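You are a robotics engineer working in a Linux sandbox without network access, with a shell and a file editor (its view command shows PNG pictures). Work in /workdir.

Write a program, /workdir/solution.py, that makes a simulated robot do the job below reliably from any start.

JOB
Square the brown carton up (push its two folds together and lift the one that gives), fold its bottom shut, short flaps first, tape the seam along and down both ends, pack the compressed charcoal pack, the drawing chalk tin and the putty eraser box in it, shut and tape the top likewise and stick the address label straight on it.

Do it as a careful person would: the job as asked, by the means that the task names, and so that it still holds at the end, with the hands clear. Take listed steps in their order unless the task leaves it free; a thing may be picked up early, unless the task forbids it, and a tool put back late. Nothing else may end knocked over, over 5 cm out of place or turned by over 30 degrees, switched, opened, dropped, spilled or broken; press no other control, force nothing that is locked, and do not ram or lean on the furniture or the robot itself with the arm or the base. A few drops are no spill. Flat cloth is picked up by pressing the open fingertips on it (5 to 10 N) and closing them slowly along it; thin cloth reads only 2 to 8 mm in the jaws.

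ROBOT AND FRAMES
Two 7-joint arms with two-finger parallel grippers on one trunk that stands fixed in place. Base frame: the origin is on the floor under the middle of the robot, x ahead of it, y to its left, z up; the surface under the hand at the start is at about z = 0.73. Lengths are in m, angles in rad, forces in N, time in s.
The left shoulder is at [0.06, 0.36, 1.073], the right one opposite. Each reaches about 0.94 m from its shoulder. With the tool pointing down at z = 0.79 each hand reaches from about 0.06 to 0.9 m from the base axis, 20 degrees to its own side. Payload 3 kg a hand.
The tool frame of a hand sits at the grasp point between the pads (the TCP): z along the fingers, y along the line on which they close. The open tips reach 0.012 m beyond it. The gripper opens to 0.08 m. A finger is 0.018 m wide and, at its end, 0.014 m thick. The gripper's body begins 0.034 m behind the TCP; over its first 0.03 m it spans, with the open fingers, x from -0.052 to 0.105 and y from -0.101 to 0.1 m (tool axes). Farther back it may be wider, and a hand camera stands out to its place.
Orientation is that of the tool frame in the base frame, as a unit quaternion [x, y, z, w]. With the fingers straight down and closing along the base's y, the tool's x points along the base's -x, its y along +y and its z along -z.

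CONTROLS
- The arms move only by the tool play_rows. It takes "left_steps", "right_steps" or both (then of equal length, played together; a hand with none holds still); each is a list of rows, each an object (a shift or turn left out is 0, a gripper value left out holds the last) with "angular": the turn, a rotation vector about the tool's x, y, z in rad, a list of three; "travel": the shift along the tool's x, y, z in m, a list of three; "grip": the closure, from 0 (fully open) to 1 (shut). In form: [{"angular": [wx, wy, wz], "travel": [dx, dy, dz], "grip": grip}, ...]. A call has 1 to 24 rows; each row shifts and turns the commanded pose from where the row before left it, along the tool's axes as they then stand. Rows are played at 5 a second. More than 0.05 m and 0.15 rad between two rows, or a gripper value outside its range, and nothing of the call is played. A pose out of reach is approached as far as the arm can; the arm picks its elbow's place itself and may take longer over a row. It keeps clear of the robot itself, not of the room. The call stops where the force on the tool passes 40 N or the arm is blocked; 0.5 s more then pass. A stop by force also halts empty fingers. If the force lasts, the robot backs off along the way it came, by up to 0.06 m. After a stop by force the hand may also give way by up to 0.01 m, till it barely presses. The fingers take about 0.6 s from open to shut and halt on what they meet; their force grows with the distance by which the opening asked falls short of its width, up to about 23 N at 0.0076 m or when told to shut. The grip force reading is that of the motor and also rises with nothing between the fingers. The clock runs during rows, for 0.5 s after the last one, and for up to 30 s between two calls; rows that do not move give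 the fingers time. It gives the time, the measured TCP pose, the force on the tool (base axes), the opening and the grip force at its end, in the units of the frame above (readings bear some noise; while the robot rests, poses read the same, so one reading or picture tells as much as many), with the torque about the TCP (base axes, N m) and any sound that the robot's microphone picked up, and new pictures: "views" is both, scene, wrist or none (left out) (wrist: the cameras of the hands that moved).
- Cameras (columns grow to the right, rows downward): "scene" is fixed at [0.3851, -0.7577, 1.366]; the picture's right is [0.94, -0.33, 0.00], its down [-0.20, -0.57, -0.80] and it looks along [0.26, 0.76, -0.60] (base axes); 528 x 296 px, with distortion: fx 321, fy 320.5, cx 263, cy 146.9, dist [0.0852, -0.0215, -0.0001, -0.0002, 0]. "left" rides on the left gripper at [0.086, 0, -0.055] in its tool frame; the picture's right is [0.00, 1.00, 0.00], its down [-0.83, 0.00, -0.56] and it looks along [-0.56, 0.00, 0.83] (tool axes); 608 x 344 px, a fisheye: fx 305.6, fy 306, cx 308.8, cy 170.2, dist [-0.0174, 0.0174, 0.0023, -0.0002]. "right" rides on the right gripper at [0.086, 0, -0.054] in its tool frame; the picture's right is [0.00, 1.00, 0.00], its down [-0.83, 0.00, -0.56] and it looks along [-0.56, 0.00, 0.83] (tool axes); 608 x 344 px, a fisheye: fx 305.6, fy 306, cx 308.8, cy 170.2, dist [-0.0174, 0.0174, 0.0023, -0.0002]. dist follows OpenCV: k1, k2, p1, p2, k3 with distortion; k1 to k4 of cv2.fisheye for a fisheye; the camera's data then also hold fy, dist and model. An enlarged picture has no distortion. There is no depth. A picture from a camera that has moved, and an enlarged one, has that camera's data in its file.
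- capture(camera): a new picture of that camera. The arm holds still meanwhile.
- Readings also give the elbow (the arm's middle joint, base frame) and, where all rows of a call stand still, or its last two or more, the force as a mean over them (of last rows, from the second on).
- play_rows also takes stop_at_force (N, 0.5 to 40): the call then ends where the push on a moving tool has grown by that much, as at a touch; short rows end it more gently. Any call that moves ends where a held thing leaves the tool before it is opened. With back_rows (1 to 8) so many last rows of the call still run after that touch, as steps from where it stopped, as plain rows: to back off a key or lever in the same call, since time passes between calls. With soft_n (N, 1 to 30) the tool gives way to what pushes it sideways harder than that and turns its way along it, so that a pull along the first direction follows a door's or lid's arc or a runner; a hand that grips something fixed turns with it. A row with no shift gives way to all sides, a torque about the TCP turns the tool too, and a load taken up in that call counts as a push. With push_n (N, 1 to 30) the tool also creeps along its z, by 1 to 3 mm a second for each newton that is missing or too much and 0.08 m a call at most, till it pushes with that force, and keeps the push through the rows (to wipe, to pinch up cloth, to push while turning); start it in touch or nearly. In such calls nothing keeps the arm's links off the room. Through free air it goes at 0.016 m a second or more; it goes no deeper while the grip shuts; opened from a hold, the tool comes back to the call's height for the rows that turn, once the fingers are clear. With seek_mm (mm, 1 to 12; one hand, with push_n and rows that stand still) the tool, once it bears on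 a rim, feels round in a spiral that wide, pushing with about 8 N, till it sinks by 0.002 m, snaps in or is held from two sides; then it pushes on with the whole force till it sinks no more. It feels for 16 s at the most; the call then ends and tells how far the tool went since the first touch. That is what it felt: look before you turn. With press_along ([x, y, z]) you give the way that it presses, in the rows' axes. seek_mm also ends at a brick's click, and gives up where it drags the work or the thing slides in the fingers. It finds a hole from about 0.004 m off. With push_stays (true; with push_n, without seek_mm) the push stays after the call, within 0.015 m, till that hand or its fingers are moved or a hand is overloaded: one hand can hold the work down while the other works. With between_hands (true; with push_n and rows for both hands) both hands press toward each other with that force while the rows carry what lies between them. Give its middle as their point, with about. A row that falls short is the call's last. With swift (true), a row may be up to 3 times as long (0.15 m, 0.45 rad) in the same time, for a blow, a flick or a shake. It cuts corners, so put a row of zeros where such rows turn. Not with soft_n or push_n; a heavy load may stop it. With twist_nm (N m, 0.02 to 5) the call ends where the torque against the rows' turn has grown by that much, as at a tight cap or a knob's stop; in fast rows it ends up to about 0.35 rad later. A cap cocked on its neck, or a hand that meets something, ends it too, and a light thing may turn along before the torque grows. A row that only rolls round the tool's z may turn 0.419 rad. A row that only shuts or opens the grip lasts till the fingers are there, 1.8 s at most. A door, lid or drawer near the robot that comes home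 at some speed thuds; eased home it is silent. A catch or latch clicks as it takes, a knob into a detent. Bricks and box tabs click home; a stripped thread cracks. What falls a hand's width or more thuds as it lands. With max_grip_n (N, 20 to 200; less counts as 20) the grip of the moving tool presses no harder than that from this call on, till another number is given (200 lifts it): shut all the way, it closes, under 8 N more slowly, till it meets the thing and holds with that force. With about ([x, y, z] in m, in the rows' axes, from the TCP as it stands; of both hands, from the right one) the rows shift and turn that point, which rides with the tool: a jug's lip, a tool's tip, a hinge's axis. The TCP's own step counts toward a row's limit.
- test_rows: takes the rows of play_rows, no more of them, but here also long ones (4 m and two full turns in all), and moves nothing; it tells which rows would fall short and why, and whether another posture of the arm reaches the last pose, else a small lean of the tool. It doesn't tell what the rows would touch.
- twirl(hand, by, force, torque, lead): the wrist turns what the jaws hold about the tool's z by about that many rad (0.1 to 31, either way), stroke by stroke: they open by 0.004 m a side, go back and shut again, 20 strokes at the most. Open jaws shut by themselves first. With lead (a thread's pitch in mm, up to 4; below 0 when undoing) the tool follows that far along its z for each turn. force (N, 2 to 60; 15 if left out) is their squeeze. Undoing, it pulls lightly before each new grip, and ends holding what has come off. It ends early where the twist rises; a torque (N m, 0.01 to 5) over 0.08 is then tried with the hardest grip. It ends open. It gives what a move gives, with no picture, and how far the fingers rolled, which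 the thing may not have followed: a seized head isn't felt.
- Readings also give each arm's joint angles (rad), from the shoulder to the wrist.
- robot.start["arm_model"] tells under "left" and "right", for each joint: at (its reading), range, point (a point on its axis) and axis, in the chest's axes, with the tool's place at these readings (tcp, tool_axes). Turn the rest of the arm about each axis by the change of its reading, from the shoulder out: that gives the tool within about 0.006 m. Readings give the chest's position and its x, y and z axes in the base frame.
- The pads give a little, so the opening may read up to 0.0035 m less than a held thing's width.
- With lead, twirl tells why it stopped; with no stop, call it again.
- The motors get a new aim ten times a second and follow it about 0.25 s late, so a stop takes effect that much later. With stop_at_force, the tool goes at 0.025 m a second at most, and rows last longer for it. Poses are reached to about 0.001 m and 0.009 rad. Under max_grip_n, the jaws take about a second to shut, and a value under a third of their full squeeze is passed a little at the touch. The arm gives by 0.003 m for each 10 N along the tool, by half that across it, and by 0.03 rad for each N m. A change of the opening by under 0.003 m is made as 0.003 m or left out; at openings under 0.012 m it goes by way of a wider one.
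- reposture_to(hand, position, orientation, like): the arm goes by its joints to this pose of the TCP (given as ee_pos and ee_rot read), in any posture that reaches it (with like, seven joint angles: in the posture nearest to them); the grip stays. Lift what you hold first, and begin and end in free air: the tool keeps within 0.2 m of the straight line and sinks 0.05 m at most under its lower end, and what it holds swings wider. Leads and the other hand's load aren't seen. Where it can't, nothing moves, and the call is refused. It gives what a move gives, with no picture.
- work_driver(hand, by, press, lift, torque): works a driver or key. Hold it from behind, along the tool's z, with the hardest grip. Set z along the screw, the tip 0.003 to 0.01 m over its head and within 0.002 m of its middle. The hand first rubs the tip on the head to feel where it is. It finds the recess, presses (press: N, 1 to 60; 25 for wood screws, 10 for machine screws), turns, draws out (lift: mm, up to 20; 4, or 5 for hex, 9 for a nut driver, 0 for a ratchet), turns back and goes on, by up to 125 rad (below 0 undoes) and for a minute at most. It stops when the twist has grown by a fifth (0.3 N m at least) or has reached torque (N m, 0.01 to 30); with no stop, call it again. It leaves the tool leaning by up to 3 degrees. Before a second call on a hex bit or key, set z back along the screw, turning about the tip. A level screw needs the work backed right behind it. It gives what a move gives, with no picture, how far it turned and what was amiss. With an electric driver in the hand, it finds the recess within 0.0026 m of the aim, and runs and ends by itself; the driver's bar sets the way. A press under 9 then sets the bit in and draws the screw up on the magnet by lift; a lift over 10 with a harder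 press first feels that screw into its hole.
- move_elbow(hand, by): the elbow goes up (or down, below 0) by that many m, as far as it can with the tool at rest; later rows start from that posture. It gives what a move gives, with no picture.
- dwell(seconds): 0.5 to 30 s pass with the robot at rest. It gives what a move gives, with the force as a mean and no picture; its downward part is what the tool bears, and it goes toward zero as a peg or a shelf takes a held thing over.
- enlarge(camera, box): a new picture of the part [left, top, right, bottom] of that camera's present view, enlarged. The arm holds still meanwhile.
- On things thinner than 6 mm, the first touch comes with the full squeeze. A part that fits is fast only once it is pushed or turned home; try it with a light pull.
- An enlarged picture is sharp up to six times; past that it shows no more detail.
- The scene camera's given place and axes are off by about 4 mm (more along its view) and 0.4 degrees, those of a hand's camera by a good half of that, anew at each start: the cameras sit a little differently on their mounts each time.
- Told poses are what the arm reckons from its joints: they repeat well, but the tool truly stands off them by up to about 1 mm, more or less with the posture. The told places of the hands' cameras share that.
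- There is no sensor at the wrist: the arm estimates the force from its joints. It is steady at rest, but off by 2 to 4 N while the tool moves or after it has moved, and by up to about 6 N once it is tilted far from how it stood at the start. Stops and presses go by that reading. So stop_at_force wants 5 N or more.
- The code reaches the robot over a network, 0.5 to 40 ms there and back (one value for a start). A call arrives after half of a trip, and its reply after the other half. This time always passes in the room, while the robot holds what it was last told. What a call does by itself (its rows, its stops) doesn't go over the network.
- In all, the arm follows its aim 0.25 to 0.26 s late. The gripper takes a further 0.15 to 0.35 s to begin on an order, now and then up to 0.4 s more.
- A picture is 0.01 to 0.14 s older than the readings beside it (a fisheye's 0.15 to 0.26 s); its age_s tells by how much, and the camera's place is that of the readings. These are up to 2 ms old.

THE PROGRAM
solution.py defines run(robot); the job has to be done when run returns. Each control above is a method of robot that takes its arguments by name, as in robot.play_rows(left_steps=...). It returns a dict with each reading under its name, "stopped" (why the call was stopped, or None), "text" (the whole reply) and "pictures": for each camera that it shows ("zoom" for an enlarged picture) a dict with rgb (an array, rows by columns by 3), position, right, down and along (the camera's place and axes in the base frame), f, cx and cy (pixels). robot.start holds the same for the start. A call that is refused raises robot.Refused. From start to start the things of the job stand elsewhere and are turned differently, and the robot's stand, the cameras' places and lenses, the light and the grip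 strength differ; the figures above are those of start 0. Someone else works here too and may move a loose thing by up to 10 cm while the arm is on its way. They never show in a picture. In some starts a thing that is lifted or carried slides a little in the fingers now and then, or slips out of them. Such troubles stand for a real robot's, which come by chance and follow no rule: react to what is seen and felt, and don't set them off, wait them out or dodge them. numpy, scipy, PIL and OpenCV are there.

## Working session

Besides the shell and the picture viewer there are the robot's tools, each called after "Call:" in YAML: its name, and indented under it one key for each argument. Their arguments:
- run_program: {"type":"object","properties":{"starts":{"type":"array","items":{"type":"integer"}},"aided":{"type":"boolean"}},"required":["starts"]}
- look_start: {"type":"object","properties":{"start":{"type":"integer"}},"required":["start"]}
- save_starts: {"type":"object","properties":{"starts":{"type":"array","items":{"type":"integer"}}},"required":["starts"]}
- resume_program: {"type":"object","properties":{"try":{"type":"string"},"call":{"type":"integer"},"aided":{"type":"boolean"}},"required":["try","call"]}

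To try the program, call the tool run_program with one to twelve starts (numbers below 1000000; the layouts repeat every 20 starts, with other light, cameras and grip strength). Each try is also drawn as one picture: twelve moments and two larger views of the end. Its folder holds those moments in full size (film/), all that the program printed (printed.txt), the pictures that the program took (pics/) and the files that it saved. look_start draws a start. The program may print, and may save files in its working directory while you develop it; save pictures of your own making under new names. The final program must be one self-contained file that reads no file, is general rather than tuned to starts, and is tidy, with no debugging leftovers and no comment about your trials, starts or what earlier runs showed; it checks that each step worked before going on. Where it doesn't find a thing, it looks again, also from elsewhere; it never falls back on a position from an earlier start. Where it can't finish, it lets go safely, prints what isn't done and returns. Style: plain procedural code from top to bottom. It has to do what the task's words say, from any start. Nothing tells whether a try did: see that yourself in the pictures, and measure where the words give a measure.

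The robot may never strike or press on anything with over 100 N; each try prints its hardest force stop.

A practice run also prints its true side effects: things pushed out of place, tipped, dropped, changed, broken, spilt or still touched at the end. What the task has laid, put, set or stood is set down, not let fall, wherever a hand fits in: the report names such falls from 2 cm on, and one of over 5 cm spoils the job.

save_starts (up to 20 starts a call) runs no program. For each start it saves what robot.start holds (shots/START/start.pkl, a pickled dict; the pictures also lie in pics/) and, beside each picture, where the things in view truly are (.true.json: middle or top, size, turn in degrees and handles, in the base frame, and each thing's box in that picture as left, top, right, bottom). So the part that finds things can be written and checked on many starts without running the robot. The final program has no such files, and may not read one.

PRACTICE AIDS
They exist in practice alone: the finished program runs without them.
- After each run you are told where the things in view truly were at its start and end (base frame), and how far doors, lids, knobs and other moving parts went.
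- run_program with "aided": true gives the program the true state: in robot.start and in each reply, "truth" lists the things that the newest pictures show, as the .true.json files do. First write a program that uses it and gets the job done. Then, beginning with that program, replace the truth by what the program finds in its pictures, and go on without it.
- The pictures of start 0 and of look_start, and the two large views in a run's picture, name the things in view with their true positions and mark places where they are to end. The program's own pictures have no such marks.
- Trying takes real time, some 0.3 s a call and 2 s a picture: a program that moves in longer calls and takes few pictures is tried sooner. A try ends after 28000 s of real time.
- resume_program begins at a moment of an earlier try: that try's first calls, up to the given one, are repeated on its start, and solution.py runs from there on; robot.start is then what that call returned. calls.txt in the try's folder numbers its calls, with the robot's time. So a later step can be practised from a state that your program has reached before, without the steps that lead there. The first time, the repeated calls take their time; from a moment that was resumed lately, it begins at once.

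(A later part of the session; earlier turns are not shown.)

```bash
cd /workdir; cat src/a_head.py src/b_shapes.py src/c_robot.py
```

```text
"""Makes up a carton, packs it, tapes it and labels it with two arms.

Poses are 4 x 4 matrices in the base frame. Lengths are in m, angles in degrees, forces in N.
A carton's frame lies in the middle of its four walls, x along the seam and z up.
"""
import re

import cv2
import numpy as np
from scipy.optimize import least_squares
from scipy.spatial.transform import Rotation

LEFT, RIGHT = "left", "right"
HANDS = (LEFT, RIGHT)
SIDE = {LEFT: 1, RIGHT: -1}
X, Y, Z = np.eye(3)
TABLE = 0.73
TIP = 0.012                    # the fingertips reach this far beyond the TCP
FINGER_HALF = 0.009
JAWS = 0.08
WRIST = 0.207                  # behind the TCP
ARM = 0.77                     # from the shoulder to the wrist, at the most
CAMERA = np.array([0.086, 0, -0.055])      # in the tool's frame
OVERHEAD = TABLE + 0.31        # a hand this high clears the carton on its open flaps

CARD = 0.0035
HALF_LENGTH, HALF_WIDTH = 0.11, 0.08       # inside
LONG_HINGE, SHORT_HINGE = 0.0455, 0.042    # above the middle of the walls
LONG_FLAP, SHORT_FLAP = 0.0815, 0.08
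ON_FLAPS = LONG_HINGE + LONG_FLAP          # height of the middle while it stands on open flaps
ON_BOTTOM = LONG_HINGE + CARD / 2
LID = LONG_HINGE + CARD
FLAT_HALF = HALF_LENGTH + HALF_WIDTH
FLAP_RESTS = ((0, 0), (0, 88), (-48, 0), (-48, 88), (25, 88), (53, 88), (90, 90))      # of the long and the short ones
FOLD_GAP = 0.05                # the jaws' opening while they square the carton up
ASKEW = -40                    # the carton's turn at which each hand reaches one short flap

ROLL_RADIUS, ROLL_HALF = 0.055, 0.023      # the tape gun's frame is in the middle of its roll, z toward the hub
ROLL_HEIGHT = 0.027            # while the gun lies on its side
HUB_RADIUS, ROLLER_RADIUS = 0.037, 0.012
ROLLER = np.array([0.105, -0.0602, 0.005])
HANDLE = np.array([-0.072, -0.0257, 0.001])       # where it is held: near the roll, or the gun droops
HANDLE_BOX = ((-0.188, -0.0362, -0.012), (-0.06, -0.0162, 0.013))
GUN_RESTS = ((0, 0), (180, 0), (-90, -20), (-90, 10), (-90, 45), (-90, 180))     # tilt and pitch
BOTTOM_TAPE_END, TOP_TAPE_END = 0.054, 0.049       # how far the roller goes down each end

BOARD = TABLE + 0.018
GOODS = {"charcoal pack": ("print", (0.13, 0.05, 0.024)),
         "chalk tin": ("teal", (0.095, 0.046, 0.022)),
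         "eraser box": ("yellow", (0.066, 0.044, 0.034))}
LABEL_SIZE = (0.114, 0.076)
LABEL_TOP = TABLE + 0.075
LABEL_TAB = LABEL_SIZE[0] / 3  # the end that is held and bends up

STATE = {}


class Trouble(Exception):
    """A step did not go as it should."""


class Slip(Trouble):
    """A held thing has moved in the jaws, or left them."""


# ---------------------------------------------------------------- geometry

def shift(x=0.0, y=0.0, z=0.0):
    pose = np.eye(4)
    pose[:3, 3] = x, y, z
    return pose


def turn(axis, degrees):
    pose = np.eye(4)
    pose[:3, :3] = Rotation.from_rotvec(np.radians(degrees) * axis).as_matrix()
    return pose


def placed(x, y, z, yaw):
    return shift(x, y, z) @ turn(Z, yaw)


def raised(pose, height):
    return shift(z=height) @ pose


def apply(pose, points):
    return np.asarray(points, float) @ pose[:3, :3].T + pose[:3, 3]


def yaw_of(pose):
    return np.degrees(np.arctan2(pose[1, 0], pose[0, 0]))


def wrap(degrees, period=360):
    return (degrees + period / 2) % period - period / 2


def sin(degrees):
    return np.sin(np.radians(degrees))


def cos(degrees):
    return np.cos(np.radians(degrees))


def rotation_between(a, b):
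    return Rotation.from_matrix(a[:3, :3].T @ b[:3, :3]).as_rotvec()


def apart(a, b):
    """Distance and angle between two poses."""
    return np.linalg.norm(a[:3, 3] - b[:3, 3]), np.degrees(np.linalg.norm(rotation_between(a, b)))


def blend(a, b, share):
    pose = a @ turn(rotation_between(a, b), np.degrees(share))
    pose[:3, 3] = a[:3, 3] + share * (b[:3, 3] - a[:3, 3])
    return pose


DOWN = turn(Y, 180)            # fingers down, the hand's camera toward -x
GUN_GRIP = shift(*HANDLE) @ DOWN
SHOULDER = {hand: np.array([0.06, SIDE[hand] * 0.36, 1.073]) for hand in HANDS}
REST = {LEFT: shift(0.48, 0.16, 1.1) @ DOWN, RIGHT: shift(0.48, -0.58, 1.1) @ DOWN}


def fingertip(point, attitude, along_x=0.0, along_y=0.0):
    """The tool pose that puts a spot of the fingertips' plane at a point."""
    return shift(*point) @ attitude @ DOWN @ shift(-along_x, -along_y, -TIP)


def overreach(hand, pose):
    """How much nearer to the shoulder a pose has to come to be within reach, as a level vector."""
    out = apply(pose, (0, 0, -WRIST)) - SHOULDER[hand]
    level = np.hypot(*out[:2])
    return max(0, level - np.sqrt(ARM ** 2 - out[2] ** 2)) / level * out * (1, 1, 0)


def within_reach(hand, pose):
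    return shift(*-overreach(hand, pose)) @ pose


def lean_to_reach(x, y):
    """How far the right hand has to lean to get to a spot near the table."""
    return np.degrees(np.arcsin(min(0.75, np.linalg.norm(overreach(RIGHT, shift(x + 0.02, y, TABLE) @ DOWN)) / WRIST)))


def lookout(point, heading, distance, dip, bank):
    """The tool pose whose camera has a point in the part of its picture that the fingers leave free."""
    eye = placed(*point, heading) @ turn(Y, dip) @ shift(-distance) @ turn(X, bank)
    return eye @ turn(Y, -64) @ DOWN @ shift(*-CAMERA)


# ---------------------------------------------------------------- where the hands go on the carton

def near_fold_stop(corner, squeeze=0.0):
    """Both fingers against the flat carton's near fold, giving room as the wall over it rises."""
    room = max(0, 0.042 + (CARD - 0.058 * cos(corner)) / sin(corner))
    lean = np.interp(corner, (20, 40), (7, 0))
    return fingertip((squeeze - room, 0, 0.0012 + 2 * FINGER_HALF * sin(lean)), turn(Y, -lean), -FINGER_HALF)


def far_fold_lift(corner, squeeze=0.0, press=0.0, lean=25):
    """The far fold in the nook of one leaning finger; measured from the near fold, like near_fold_stop."""
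    point = (2 * HALF_LENGTH + 2 * HALF_WIDTH * cos(corner) + 0.001 * sin(corner) - squeeze, 0,
             CARD + 2 * HALF_WIDTH * sin(corner) - 0.001 - press)
    return fingertip(point, turn(Y, np.interp(corner, (50, 90), (lean, 3))) @ turn(Z, 90), 0, -FOLD_GAP / 2)


def fold_hold(hand, corner, squeeze=0.0, **lift):
    return near_fold_stop(corner, squeeze) if hand == LEFT else far_fold_lift(corner, squeeze, **lift)


def flap_pinch(side, outward):
    """Jaws on the edge of a long flap that leans outward by that angle."""
    hinge = shift(0, side * HALF_WIDTH, LONG_HINGE) @ turn(X, -side * outward)
    return hinge @ shift(0, side * CARD / 2, LONG_FLAP - 0.016) @ DOWN


def short_flap_push(hand, angle):
    """One finger of the open hand on the outside of a short flap that is folded in by that angle."""
    end = -SIDE[hand]
    hinge = shift(end * HALF_LENGTH, 0, SHORT_HINGE) @ turn(Y, -end * angle)
    point = apply(hinge, (end * 0.0115, 0, 0.05))
    return shift(*point) @ turn(Y, end * 25) @ turn(Z, 90) @ DOWN @ shift(0, -end * 0.047, -0.005)


def short_flap_pinch(hand):
    """Jaws astride an end of the carton, to squeeze its short flap toward the inside of the wall."""
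    end = -SIDE[hand]
    return fingertip((end * (HALF_LENGTH + CARD), 0, 0), turn(Y, end * 25) @ turn(Z, 90), 0, -end * 0.0135)


def long_flap_push(hand, angle, reach):
    """Both fingers on the outside of a long flap that is folded in by that angle."""
    point = apply(shift(-HALF_WIDTH, 0, LONG_HINGE) @ turn(Y, angle), (-0.0145, 0, reach))
    return turn(Z, -90 * SIDE[hand]) @ shift(*point) @ turn(Y, -35) @ DOWN @ shift(z=-0.003)


def long_flap_spread(hand, outward, reach=0.06):
    """Both fingers on the inside of a long flap that leans outward by that angle."""
    point = apply(shift(-HALF_WIDTH, 0, LONG_HINGE) @ turn(Y, -outward), (0, 0, reach))
    return turn(Z, -90 * SIDE[hand]) @ fingertip(point, turn(Y, -20), FINGER_HALF)


def seam_hold(height, along=-0.06):
    """A finger on each long flap, beside the seam."""
    return fingertip((along, 0, LID + height), turn(Y, -25), FINGER_HALF)


def side_hold(height):
    """Both fingers on the left long flap, out of the tape gun's way."""
    return turn(Z, -90) @ fingertip((-0.062, 0, LID + height), turn(Y, -35), FINGER_HALF)


def wall_press(hand, gap, roll, lean):
    """Fingertips end on against a long wall. At roll 0 the cameras hang down; lean lifts the wrists."""
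    point = (-HALF_WIDTH - CARD - gap - FINGER_HALF * abs(sin(lean)), 0, 0)
    return turn(Y, roll) @ turn(Z, -90 * SIDE[hand]) @ fingertip(point, turn(Y, lean - 90))


def roller_at(along, height, lean):
    """The tape gun's frame with its roller over the seam and its handle leaning toward the robot."""
    upright = np.eye(4)
    upright[:3, :3] = np.column_stack([-Z, X, -Y])
    return shift(along, 0, LID + height) @ turn(Y, -lean) @ upright @ shift(*-ROLLER)


def label_hold(crease, pitch):
    """Jaws on the label's tab, pitched down along the label; crease is the frame where the tab ends."""
    return crease @ turn(Y, pitch - 90) @ turn(Z, -90) @ DOWN @ shift(z=-0.02 - TIP)


def label_pin(height):
    """One finger of the open right hand on the label's far end, leaning away from the left hand."""
    return turn(Z, -90) @ fingertip((0.015, LABEL_TAB, height), turn(Y, 45), -FINGER_HALF, -0.047)


# ---------------------------------------------------------------- shapes, as arrays of four-cornered faces

BLOCK_FACES = np.array([[[int(bit) for bit in f"{corner:03b}"] for corner in face] for face in
                        ((0, 1, 3, 2), (4, 5, 7, 6), (0, 1, 5, 4), (2, 3, 7, 6), (0, 2, 6, 4), (1, 3, 7, 5))])


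def block(pose, low, high):
    return apply(pose, np.where(BLOCK_FACES, high, low))


def carton_shape(corner=90, upper=(0, 0, 0, 0), lower=0):
    """corner is the angle between the walls; upper, how far the left, right, far and near flaps are folded in."""
    x, y = HALF_WIDTH * cos(corner), HALF_WIDTH * sin(corner)
    walls = ((placed(x, y, 0, 0), HALF_LENGTH, LONG_HINGE, LONG_FLAP),
             (placed(-x, -y, 0, 180), HALF_LENGTH, LONG_HINGE, LONG_FLAP),
             (placed(HALF_LENGTH, 0, 0, corner - 180), HALF_WIDTH, SHORT_HINGE, SHORT_FLAP),
             (placed(-HALF_LENGTH, 0, 0, corner), HALF_WIDTH, SHORT_HINGE, SHORT_FLAP))
    faces = []
    for (wall, half, hinge, flap), fold in zip(walls, upper):
        faces.append(block(wall, (-half, 0, -hinge), (half, CARD, hinge)))
        for end, angle in ((wall, fold), (wall @ turn(Y, 180), lower)):
            faces.append(block(end @ shift(z=hinge) @ turn(X, angle), (0.002 - half, 0, 0), (half - 0.002, CARD, flap)))
    return np.concatenate(faces)


def lying_frame(x, y, yaw, corner):
    """The carton's frame when it lies on the long wall whose middle is at x, y."""
    return placed(x, y, TABLE + CARD, yaw) @ turn(X, 90) @ shift(HALF_WIDTH * cos(corner), HALF_WIDTH * sin(corner))


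def lying_shape(x, y, yaw, corner):
    return apply(lying_frame(x, y, yaw, corner), carton_shape(corner))


def flat_shape(x, y, yaw, corner=2):
    """The flat carton, with the middle between its two folds at x, y."""
    return lying_shape(x - HALF_WIDTH * cos(yaw), y - HALF_WIDTH * sin(yaw), yaw, corner)


def standing_shape(x, y, yaw, corner, *upper):
    return apply(placed(x, y, TABLE + ON_FLAPS, yaw), carton_shape(corner, upper))


def upright_shape(x, y, yaw, corner, *upper):
    return apply(placed(x, y, TABLE + ON_BOTTOM, yaw), carton_shape(corner, upper, 90))


def drum(middle, radius, half, sides):
    rim = np.array([(radius * cos(angle), radius * sin(angle), 0) for angle in np.linspace(0, 360, sides + 1)])
    mantle = [(a - half * Z, b - half * Z, b + half * Z, a + half * Z) for a, b in zip(rim, rim[1:])]
    ends = [np.vstack([0 * Z, rim[i:i + 3]]) + end * half * Z for i in range(0, sides, 2) for end in (-1, 1)]
    return np.concatenate([mantle, ends]) + middle


def gun_frame(x, y, yaw, tilt=0, pitch=0):
    """tilt turns the tape gun off its side, and pitch turns it about the axis of its roll."""
    height = ROLL_RADIUS * abs(sin(tilt)) + ROLL_HEIGHT * abs(cos(tilt))
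    return placed(x, y, TABLE + height, yaw) @ turn(X, tilt) @ turn(Z, pitch)


GUN_RED = np.concatenate([block(shift(), *HANDLE_BOX), drum(ROLL_HALF * Z, HUB_RADIUS, 0.001, 18)])
GUN_PLATE = np.array([(x, y, -ROLL_HEIGHT) for x, y in ((-0.075, 0.013), (0.026, 0.015), (0.06, -0.053), (-0.075, -0.044),
                                                       (0.109, -0.058), (0.103, -0.063))])[[[0, 1, 2, 3], [1, 4, 5, 2]]]
GUN_WHOLE = np.concatenate([block(shift(), *HANDLE_BOX), drum(0, ROLL_RADIUS, ROLL_HALF, 18), GUN_PLATE,
                            drum(ROLLER * (1, 1, 0), ROLLER_RADIUS, ROLL_HALF, 6),
                            block(placed(0.042, 0.036, 0, -50), (0, 0, -ROLL_HALF), (0.112, 0.0005, ROLL_HALF))])


def gun_shape(x, y, yaw):
    """The handle and the hub of the tape gun, as it lies on its side."""
    return apply(gun_frame(x, y, yaw), GUN_RED)


def fallen_gun_shape(*numbers):
    return apply(gun_frame(*numbers), GUN_WHOLE)


def sheet_shape(length, width, height):
    """The shape of a level rectangle, by its x, y and yaw."""
    corners = [[(x * length / 2, y * width / 2, 0) for x, y in ((-1, -1), (1, -1), (1, 1), (-1, 1))]]
    return lambda x, y, yaw: apply(placed(x, y, height, yaw), corners)


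def goods_shape(name, foot):
    """The coloured part of a thing whose underside is at that height, by its x, y and yaw."""
    colour, (length, width, height) = GOODS[name]
    if colour == "print":
        return sheet_shape(length - 0.006, width - 0.006, foot + height)
    half = np.array([length / 2 - 0.001, width / 2 - 0.001])
    return lambda x, y, yaw: block(placed(x, y, foot, yaw), (*-half, 0), (*half, height - 0.001))


# ---------------------------------------------------------------- moving

def call(control, **arguments):
    reply = getattr(STATE["robot"], control)(**arguments)
    STATE["readings"].update(reply)
    return reply


def reading(hand, name):
    return STATE["readings"][f"{hand}_{name}"]


def force(hand):
    return np.array(reading(hand, "contact_force"))


def tool(hand):
    pose = shift(*reading(hand, "ee_pos"))
    pose[:3, :3] = Rotation.from_quat(reading(hand, "ee_rot")).as_matrix()
    return pose


def aim(hand):
    return STATE["aim"][hand]


def play(paths, speed=0.22, spin=40, gap=None, touch=None):
    """Takes the hands through their poses in step. With touch, tells whether a push of that force ended the move."""
    hands = list(paths)
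    track = [[aim(hand) for hand in hands]]
    for goals in zip(*paths.values()):
        legs = list(zip(track[-1], goals))
        seconds = max(np.max(np.divide(apart(*leg), (speed, spin))) for leg in legs)
        count = max(1, int(np.ceil(5 * seconds - 1e-6)))
        track += [[blend(*leg, (row + 1) / count) for leg in legs] for row in range(count)]

    for first in range(1, len(track), 24):
        arguments = {"stop_at_force": touch} if touch else {}
        for index, hand in enumerate(hands):
            poses = [row[index] for row in track[first - 1:first + 24]]
            arguments[f"{hand}_steps"] = [
                {"travel": (np.linalg.inv(a) @ b)[:3, 3].tolist(), "angular": rotation_between(a, b).tolist(),
                 **({} if gap is None else {"grip": 1 - gap / JAWS})} for a, b in zip(poses, poses[1:])]
            STATE["aim"][hand] = poses[-1]
        reply = call("play_rows", **arguments)
        STATE["heard"] += reply["text"]
        short = "out of reach" in reply["text"] or any(apart(tool(hand), aim(hand))[0] > 0.025 for hand in hands)
        if reply["stopped"] or short:
            STATE["aim"].update({hand: tool(hand) for hand in hands})
        if gap is None:
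            check_holds(hands, "left the tool" in reply["text"], reply["stopped"] and not touch)
        if "left the tool" in reply["text"] and reply["stopped"]:      # a flap has yielded to the jaws
            rest_of_track = track[first - 1 + int(re.search(r"in row (\d+)", reply["stopped"]).group(1)):]
            return play(dict(zip(hands, zip(*rest_of_track))), speed, spin, gap, touch)
        if touch and reply["stopped"]:
            return True
        expect(not reply["stopped"] and not short, reply["stopped"] or "a pose is out of reach")
    return False


def check_holds(hands, told_of_loss, halted):
    """What a hand has lost is to be looked for under it. Halted fingers have to be shut again to tell."""
    for hand in hands:
        name = STATE["held"][hand]
        if name and (halted or told_of_loss):
            set_jaws(hand, 0)
        if name and (told_of_loss or reading(hand, "opening") < STATE["width"][hand] / 2 - 0.001):
            STATE["width"][hand] = reading(hand, "opening")
            STATE["held"][hand] = name if STATE["width"][hand] > 0.0015 else None      # it may still hang by an edge
            STATE["foot"].pop(name, None)
            STATE[name] = (*tool(hand)[:2, 3], STATE[name][2])
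            raise Slip(f"the {name} slipped out of the jaws")


def move(hand, *poses, **options):
    return play({hand: poses}, **options)


def both(pose_of, rows, **options):
    """Moves both hands through pose_of(hand, *row)."""
    return play({hand: [pose_of(hand, *row) for row in rows] for hand in HANDS}, **options)


def set_jaws(hand, gap):
    move(hand, aim(hand), gap=gap)
    return reading(hand, "opening")


def seize(hand, name, least, most):
    """Shuts the jaws. Tells whether they hold something of the right width."""
    STATE["held"][hand], STATE["width"][hand] = name, 0
    STATE["width"][hand] = set_jaws(hand, 0)
    STATE["held"][hand] = name if least <= STATE["width"][hand] <= most else None
    return bool(STATE["held"][hand])


def release(hand, gap):
    STATE["held"][hand] = None
    set_jaws(hand, gap)


def lean_and_heading(pose):
    """Splits a hand's attitude, so that its wrist can be led round the side on which it turns freely."""
    axis = np.cross(-Z, pose[:3, 2])
    size = np.linalg.norm(axis) + 1e-9
    lean = axis / size * np.degrees(np.arctan2(size, -pose[2, 2]))
    return lean, yaw_of(turn(lean, -1) @ pose @ DOWN)


def posture(hand, pose):
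    """Joint angles for a pose, with the upper arm untwisted and the elbow not out to the left."""
    model = STATE["arm model"][hand]
    home = shift(*model["tcp"])
    home[:3, :3] = np.transpose(model["tool_axes"])

    def misses(joints):
        links = [shift(*STATE["readings"]["chest position"])]
        for point, axis, change in zip(np.array(model["point"]), np.array(model["axis"]), np.degrees(joints - model["at"])):
            links.append(links[-1] @ shift(*point) @ turn(axis, change) @ shift(*-point))
        reached, elbow = links[7] @ home, apply(links[3], model["point"][3])
        return np.r_[(reached - pose)[:3, 3], 0.3 * rotation_between(reached, pose), 0.01 * joints[2], 0.3 * max(0, elbow[1] - 0.35)]

    return least_squares(misses, model["at"], bounds=np.transpose(model["range"])).x


def overhead(hand, pose):
    return within_reach(hand, raised(pose, max(0, OVERHEAD + 0.02 - pose[2, 3])))


def straighten(hand, goal):
    """Keeps the elbow clear of the room: untwists the upper arm, and goes by the joints where the left arm folds up."""
    folds_up = hand == LEFT and np.linalg.norm(apply(goal, (0, 0, -WRIST)) - SHOULDER[hand]) < 0.56
    if not folds_up and abs(reading(hand, "joint angles")[2]) < 0.45:
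        return
    if aim(hand)[2, 3] < OVERHEAD:
        move(hand, overhead(hand, aim(hand)))
    pose = overhead(hand, goal) if folds_up else tool(hand)
    try:
        reply = call("reposture_to", hand=hand, position=pose[:3, 3].tolist(), like=posture(hand, pose).tolist(),
                     orientation=Rotation.from_matrix(pose[:3, :3]).as_quat().tolist())
    except STATE["robot"].Refused:
        return
    STATE["aim"][hand] = tool(hand)
    expect(not reply["stopped"], reply["stopped"])


def travel(goals, height=OVERHEAD, gap=None):
    """Takes each hand up to a height, over to its goal and down to it, and lets it settle there."""
    paths = {}
    for hand, goal in goals.items():
        if height >= OVERHEAD and not STATE["held"][hand]:
            straighten(hand, goal)
        ends = [np.r_[pose[:2, 3], max(pose[2, 3], height), np.r_[lean_and_heading(pose)]] for pose in (aim(hand), goal)]
        paths[hand] = [within_reach(hand, shift(*spot[:3]) @ turn(spot[3:6], 1) @ turn(Z, spot[6]) @ DOWN)
                       for spot in np.linspace(*ends, 4)] + [goal] * 3
    play(paths, gap=gap)
    STATE["aim"].update({hand: tool(hand) for hand in goals})


def rest(*hands):
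    goals = {hand: REST[hand] for hand in hands if apart(aim(hand), REST[hand])[0] > 0.01}
    if goals:
        travel(goals)


def expect(condition, complaint, kind=Trouble):
    if not condition:
        raise kind(complaint)
```

```bash
cd /workdir; cat src/d_vision.py
```

```text
# ---------------------------------------------------------------- seeing

SURE, LIKELY = 0.8, 0.55       # shares of an outline that match


def ramp(values, zero, one):
    return np.clip((values - zero) / (one - zero), 0, 1)


def disc(size):
    return cv2.getStructuringElement(cv2.MORPH_ELLIPSE, (size, size))


def project(view, points):
    """Fisheye pixels of points in the base frame."""
    x, y, z = np.moveaxis(apply(np.linalg.inv(view["camera"]), points), -1, 0)
    radius = np.hypot(x, y) + 1e-9
    angle = np.arctan2(radius, z)
    scale = angle * np.polyval([*view["dist"][3::-1], 1], angle ** 2) / radius
    return np.stack([view["cx"] + view["f"] * x * scale, view["cy"] + view["fy"] * y * scale], axis=-1)


def table_colour(hand, logs):
    """The table's colour in a picture: at first that of the greenest large part, later that of what looks alike."""
    if hand not in STATE["green"]:
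        green = cv2.blur(2 * logs[..., 1] - logs[..., 0] - logs[..., 2], (9, 9))
        STATE["green"][hand] = np.median(logs[np.abs(green - np.percentile(green, 90)) < 0.06], axis=0)
    off = logs - STATE["green"][hand]
    alike = (np.ptp(off, axis=2) < 0.12) & (off[..., 1] > -1)
    if alike.mean() > 0.08:
        STATE["green"][hand] = np.median(logs[alike], axis=0)
    return STATE["green"][hand]


def make_view(hand, picture, tool, opening):
    """A picture with its camera's pose, its colours balanced on the green table, and the fingers blanked out."""
    view = {key: picture[key] for key in ("f", "fy", "cx", "cy", "dist")}
    told = np.eye(4)
    told[:3] = np.column_stack([picture[key] for key in ("right", "down", "along", "position")])
    told[:3, :3] = Rotation.from_matrix(told[:3, :3]).as_matrix()
    view.update(hand=hand, told=told, camera=told @ STATE["mount"][hand])

    logs = np.log(cv2.GaussianBlur(np.asarray(picture["rgb"], np.float32), (0, 0), 0.6) + 3)
    logs = logs - table_colour(hand, logs)
    view.update(red=logs[..., 0] - logs[..., 1] - 0.21, blue=logs[..., 2] - logs[..., 1] - 0.14,
                light=logs.mean(axis=2), hidden=np.zeros(logs.shape[:2], np.uint8))

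    for side in (-1, 1):
        finger = [(x, side * (opening / 2 + y), z) for x in (-0.014, 0.014)
                  for y, z in ((-0.002, 0.015), (0.018, 0.015), (-0.002, -0.034), (0.042, -0.034))]
        cv2.fillConvexPoly(view["hidden"], cv2.convexHull(project(view, apply(tool, finger)).astype(np.int32)), 1)
    return view


def colour_map(view, colour):
    """How well each pixel fits a colour, from 0 to 1; not a number where the fingers hide the view."""
    red, blue, light = view["red"], view["blue"], view["light"]
    yellow = np.minimum(ramp(blue, -0.35, -0.75), ramp(red + 0.3 * blue, 0.06, -0.02))
    if colour == "light":
        fits = light
    elif colour == "tape":     # more orange than card from above, and glossier from the side
        fits = cv2.blur(red - blue + light, (5, 5))
    elif colour == "brown":
        fits = np.minimum(ramp(red, -0.15, 0.13), ramp(blue, -0.1, -0.22)) * (1 - yellow)
    elif colour == "green":
        fits = ramp(np.hypot(red + 0.21, blue + 0.14), 0.18, 0.1)
    elif colour == "red":
        fits = np.minimum(ramp(red, 0.3, 0.8), ramp(red + blue, -0.1, 0.5))
    elif colour == "gun":
        bright = np.fmax(ramp(red - blue, 0.6, 0.9), colour_map(view, "red"))
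        steel = ramp(np.hypot(cv2.blur(red, (3, 3)), cv2.blur(blue, (3, 3))), 0.17, 0.12) * ramp(light, 0.45, 0.3)
        fits = np.maximum(bright, cv2.erode(steel, disc(3)) * cv2.dilate(bright, disc(61)))
    elif colour == "yellow":
        fits = yellow * ramp(red, -0.12, 0)
    elif colour == "teal":
        fits = ramp(red, -0.28, -0.5) * ramp(light, -2.1, -1.7)
    elif colour == "print":
        ground = cv2.morphologyEx(light, cv2.MORPH_OPEN, disc(9))
        tint = cv2.dilate(np.hypot(*(cv2.blur(hue, (5, 5)) for hue in (red, blue))), disc(3))
        fits = ramp(np.exp(light) - np.exp(ground), 0.08, 0.2) * ramp(ground, 0.1, -0.1) * ramp(tint, 0.22, 0.16)
    else:
        fits = ramp(light, 0.15, 0.55) * ramp(np.hypot(red, blue), 0.26, 0.1)
    if colour in ("yellow", "teal", "print", "white", "gun"):
        fits = cv2.morphologyEx(fits, cv2.MORPH_CLOSE, disc({"print": 21, "gun": 15}.get(colour, 9)))
    return np.where(view["hidden"], np.nan, fits).astype(np.float32)


def sample(view, colour, points):
    """The colour's fit at a table of points in the base frame; not a number where they are out of sight."""
    if ("map", colour) not in view:
        view["map", colour] = colour_map(view, colour)
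    pixels = project(view, points).astype(np.float32)
    return cv2.remap(view["map", colour], pixels[..., 0], pixels[..., 1], cv2.INTER_LINEAR, borderValue=np.nan)


def on_edges(faces, edge, share):
    starts, ends = faces.reshape(-1, 3), np.roll(faces, -1, axis=1).reshape(-1, 3)
    return starts[edge] + share[:, None] * (ends - starts)[edge]


def outline(faces, view):
    """Spots on a shape's outline in a view: each one's edge, its share along that edge, and the way outward."""
    eye = view["camera"][:3, 3]
    runs = (np.roll(faces, -1, axis=1) - faces).reshape(-1, 3)
    counts = np.round(np.linalg.norm(runs, axis=1) / 0.008).astype(int)
    edge = np.repeat(np.arange(len(runs)), counts)
    share = np.concatenate([(np.arange(count) + 0.5) / max(count, 1) for count in counts])
    rays = on_edges(faces, edge, share) - eye
    across = np.cross(runs[edge], rays)
    across /= np.linalg.norm(across, axis=1, keepdims=True)
    fences = np.cross(faces - eye, runs.reshape(faces.shape)).reshape(-1, 3)

    def covered(step):
        sides = ((rays + step * across) @ fences.T > 0).reshape(len(rays), -1, 4).sum(axis=2)
        return (sides % 4 == 0).any(axis=1)

    ahead, behind = covered(0.0003) | covered(0.005), covered(-0.0003) | covered(-0.005)
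    keep = ahead != behind
    return edge[keep], share[keep], np.where(ahead[:, None], -across, across)[keep]


def edge_targets(faces, view, colour, span):
    """Where the colour ends near each visible spot of the outline, as (edge, share, way outward, point, offset)."""
    edge, share, outward = outline(faces, view)
    points = on_edges(faces, edge, share)
    offsets = np.arange(-span - 0.004, span + 0.00401, 0.00025)
    profiles = sample(view, colour, points[:, None] + offsets[:, None] * outward[:, None])
    seen = ~np.isnan(profiles[:, np.abs(offsets) < 0.004]).any(axis=1)
    kernel = np.sign(np.arange(16, -17, -1)) * np.hanning(35)[1:-1]
    drops = np.lib.stride_tricks.sliding_window_view(profiles, 33, axis=1) @ kernel / kernel[:16].sum()
    drops = np.nan_to_num(drops) * (1 - 0.3 * np.abs(offsets[16:-16]) / span)
    found = seen & (drops.max(axis=1) > 0.2)
    offset = offsets[16:-16][drops.argmax(axis=1)]
    targets = points + offset[:, None] * outward
    match = (found & (np.abs(offset) < 0.003)).sum() / max(seen.sum(), 0.4 * len(seen), 1)
    return edge[found], share[found], outward[found], targets[found], match


def mount_error(numbers):
    return shift(*numbers[:3]) @ turn(numbers[3:], 1)


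def fit(views, colour, shape, guess, spread, mounts=False):
    """Adjusts a shape's numbers till its outline lies on the colour's edges. Gives them, and the share that matches.

    With mounts, six more numbers for each hand tell how its camera sits off the told place.
    """
    count = len(guess)
    guess = np.r_[guess, np.zeros(12 * mounts)]
    spread = np.r_[spread, np.tile(np.repeat((0.001, 0.1), 3), 2 * mounts)]

    def faces_in_views(steps):
        numbers = guess + steps * spread
        faces = shape(*numbers[:count])
        if not mounts:
            return [faces] * len(views)
        errors = dict(zip(HANDS, numbers[count:].reshape(2, 6)))
        return [apply(view["camera"] @ np.linalg.inv(view["told"] @ mount_error(errors[view["hand"]])), faces)
                for view in views]

    def misses(steps):
        return np.concatenate([steps] + [1000 * np.sum((on_edges(faces, edge, share) - points) * outward, axis=1)
                                         for faces, (edge, share, outward, points, _) in zip(faces_in_views(steps), targets)])

    best = np.zeros(len(guess))
    for span in (0.02, 0.012, 0.006, 0.004):
        targets = [edge_targets(faces, view, colour, span) for faces, view in zip(faces_in_views(best), views)]
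        best = least_squares(misses, best, loss="cauchy", f_scale=200 * span, max_nfev=8).x
    match = np.mean([edge_targets(faces, view, colour, 0.006)[-1] for faces, view in zip(faces_in_views(best), views)])
    return guess + best * spread, match


def search(views, colour, shape, guess, reach, yaws, step):
    """The x, y and yaw on a grid round the guess at which the shape best fits the colour."""
    line = np.arange(-np.ceil(reach / step), np.ceil(reach / step) + 1) * step
    moves = np.array([(x, y, 0) for x in line for y in line if np.hypot(x, y) < reach + step])
    best = (-np.inf, guess)
    for yaw in yaws:
        faces = shape(*guess[:2], guess[2] + yaw, *guess[3:])
        scores = np.zeros(len(moves))
        for view in views:
            edge, share, outward = outline(faces, view)
            pick = np.linspace(0, len(edge) - 1, 60).astype(int)
            points = on_edges(faces, edge[pick], share[pick]) + moves[:, None]
            for side in (-1, 1):
                fits = sample(view, colour, points + side * step * outward[pick])
                scores -= side * np.nan_to_num(fits - 0.5).mean(axis=1)
        if scores.max() > best[0]:
            x, y, _ = moves[scores.argmax()]
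            best = (scores.max(), (guess[0] + x, guess[1] + y, guess[2] + yaw, *guess[3:]))
    return best[1]


def pictures(hands):
    return [make_view(hand, call("capture", camera=hand)["pictures"][hand], tool(hand), reading(hand, "opening"))
            for hand in hands]


def look_at(point, hands, heading, distance, dip, bank=0):
    """Pictures of a point, each hand looking from its own side."""
    travel({hand: within_reach(hand, lookout(point, -SIDE[hand] * heading, distance, dip, bank)) for hand in hands})
    return pictures(hands)


def spot(views, colour, shape, guess, spread, reach=0.13, yaws=range(-30, 31, 10), step=0.012):
    """Fits a shape at the guess, and searches round it where that is no good."""
    numbers, match = fit(views, colour, shape, guess, spread)
    if match > SURE:
        return numbers, match
    searched = fit(views, colour, shape, search(views, colour, shape, guess, reach, yaws, step), spread)
    return searched if searched[1] > match else (numbers, match)


def find_carton(height, *forms):
    """Looks at the carton with both hands' cameras, from further sides if need be.

    A form is a shape, a guess at its angles and their spread. Gives the first shape that fits well, or else the best
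    one, and its numbers.
    """
    for heading, distance, reach, swing in ((45, 0.45, 0.13, 30), (65, 0.5, 0.2, 90), (55, 0.42, 0.3, 90)):
        STATE["views"] = look_at((*STATE["carton"][:2], TABLE + height), HANDS, heading, distance, 46)
        fits = []
        for shape, angles, spread in forms:
            fits.append(spot(STATE["views"], "brown", shape, (*STATE["carton"], *angles), (0.03, 0.03, 10, *spread),
                             reach, range(-swing, swing + 1, 10)))
            if fits[-1][1] > SURE:
                break
        best = np.argmax([match for _, match in fits])
        numbers, match = fits[best]
        if match > LIKELY:
            STATE["carton"] = numbers[:3]
            return forms[best][0], numbers
    raise Trouble("the carton is not seen as it should be")


def find_small(hand, name, colour, shape, reach=0.13):
    """Looks for a thing with one hand's camera, from further sides if need be."""
    x, y, _ = STATE[name]
    for heading, distance, wider in ((0, 0.36, 0), (50, 0.4, 0.05), (-40, 0.5, 0.2)):
        views = look_at((x, y, TABLE + 0.03), [hand], heading, distance, 64)
        numbers, match = spot(views, colour, shape, STATE[name], (0.03, 0.03, 20), reach + wider, range(-180, 180, 15), 0.01)
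        if match > LIKELY:
            STATE[name] = numbers
            return views
    raise Trouble(f"the {name} is not to be seen")


def fit_fallen_gun(views, rest, reach):
    """A pose of the tape gun near one of its rests, and how well it matches; not at all if its handle is not red."""
    numbers, match = spot(views, "gun", fallen_gun_shape, (*STATE["tape gun"], *rest), (0.03, 0.03, 20, 3, 15),
                          reach, range(-180, 180, 15))
    handle = apply(gun_frame(*numbers), [[HANDLE - back * X for back in np.arange(0.015, 0.105, 0.005)]])
    return numbers, match * (np.mean(np.fmax.reduce([sample(view, "red", handle) for view in views]) > 0.5) > 0.6)


def find_gun():
    """The tape gun's x, y, yaw, tilt and pitch, however it has come to rest."""
    views, before = [], STATE["tape gun"]
    for heading, distance, reach in ((20, 0.4, 0.15), (70, 0.42, 0.25), (0, 0.5, 0.3), (50, 0.55, 0.4)):
        views = views[-1:] + look_at((*STATE["tape gun"][:2], TABLE + 0.03), [RIGHT], heading, distance, 60)
        numbers, match = spot(views[-1:], "red", gun_shape, STATE["tape gun"], (0.03, 0.03, 20), reach, range(-180, 180, 15))
        if match > SURE:
            STATE["tape gun"] = (*numbers[:2], wrap(numbers[2]))
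            return (*STATE["tape gun"], 0, 0)
        if len(views) > 1:
            (x, y, yaw, tilt, pitch), match = max((fit_fallen_gun(views, rest, reach) for rest in GUN_RESTS), key=lambda found: found[1])
            if match > 0.2:
                STATE["tape gun"] = (x, y, wrap(yaw + pitch * round(cos(tilt))))
            if match > 0.4:
                return (*STATE["tape gun"], tilt, pitch * abs(round(sin(tilt))))
    if STATE["tape gun"] is before:      # nothing like it was seen here, so the next search is elsewhere
        STATE["tape gun"] = (0.7, -0.35 if before[1] < -0.5 else -0.6, 0)
    raise Trouble("the tape gun is not to be seen")


def hover_over(hand, name, colour, shape, hover_of, gap):
    """Brings a hand close to a thing, till a look from there shows the thing where the hand expects it."""
    for _ in range(4):
        travel({hand: hover_of(*STATE[name])}, TABLE + 0.2, gap)
        STATE["views"] = pictures([hand])
        numbers, match = spot(STATE["views"], colour, shape, STATE[name], (0.03, 0.03, 20), step=0.008)
        if match <= LIKELY:
            find_small(hand, name, colour, shape)
            continue
        distance, angle = apart(hover_of(*numbers), hover_of(*STATE[name]))
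        STATE[name] = numbers
        if distance < 0.012 and angle < 6:
            return numbers
    raise Trouble(f"the {name} is not seen clearly enough")
```

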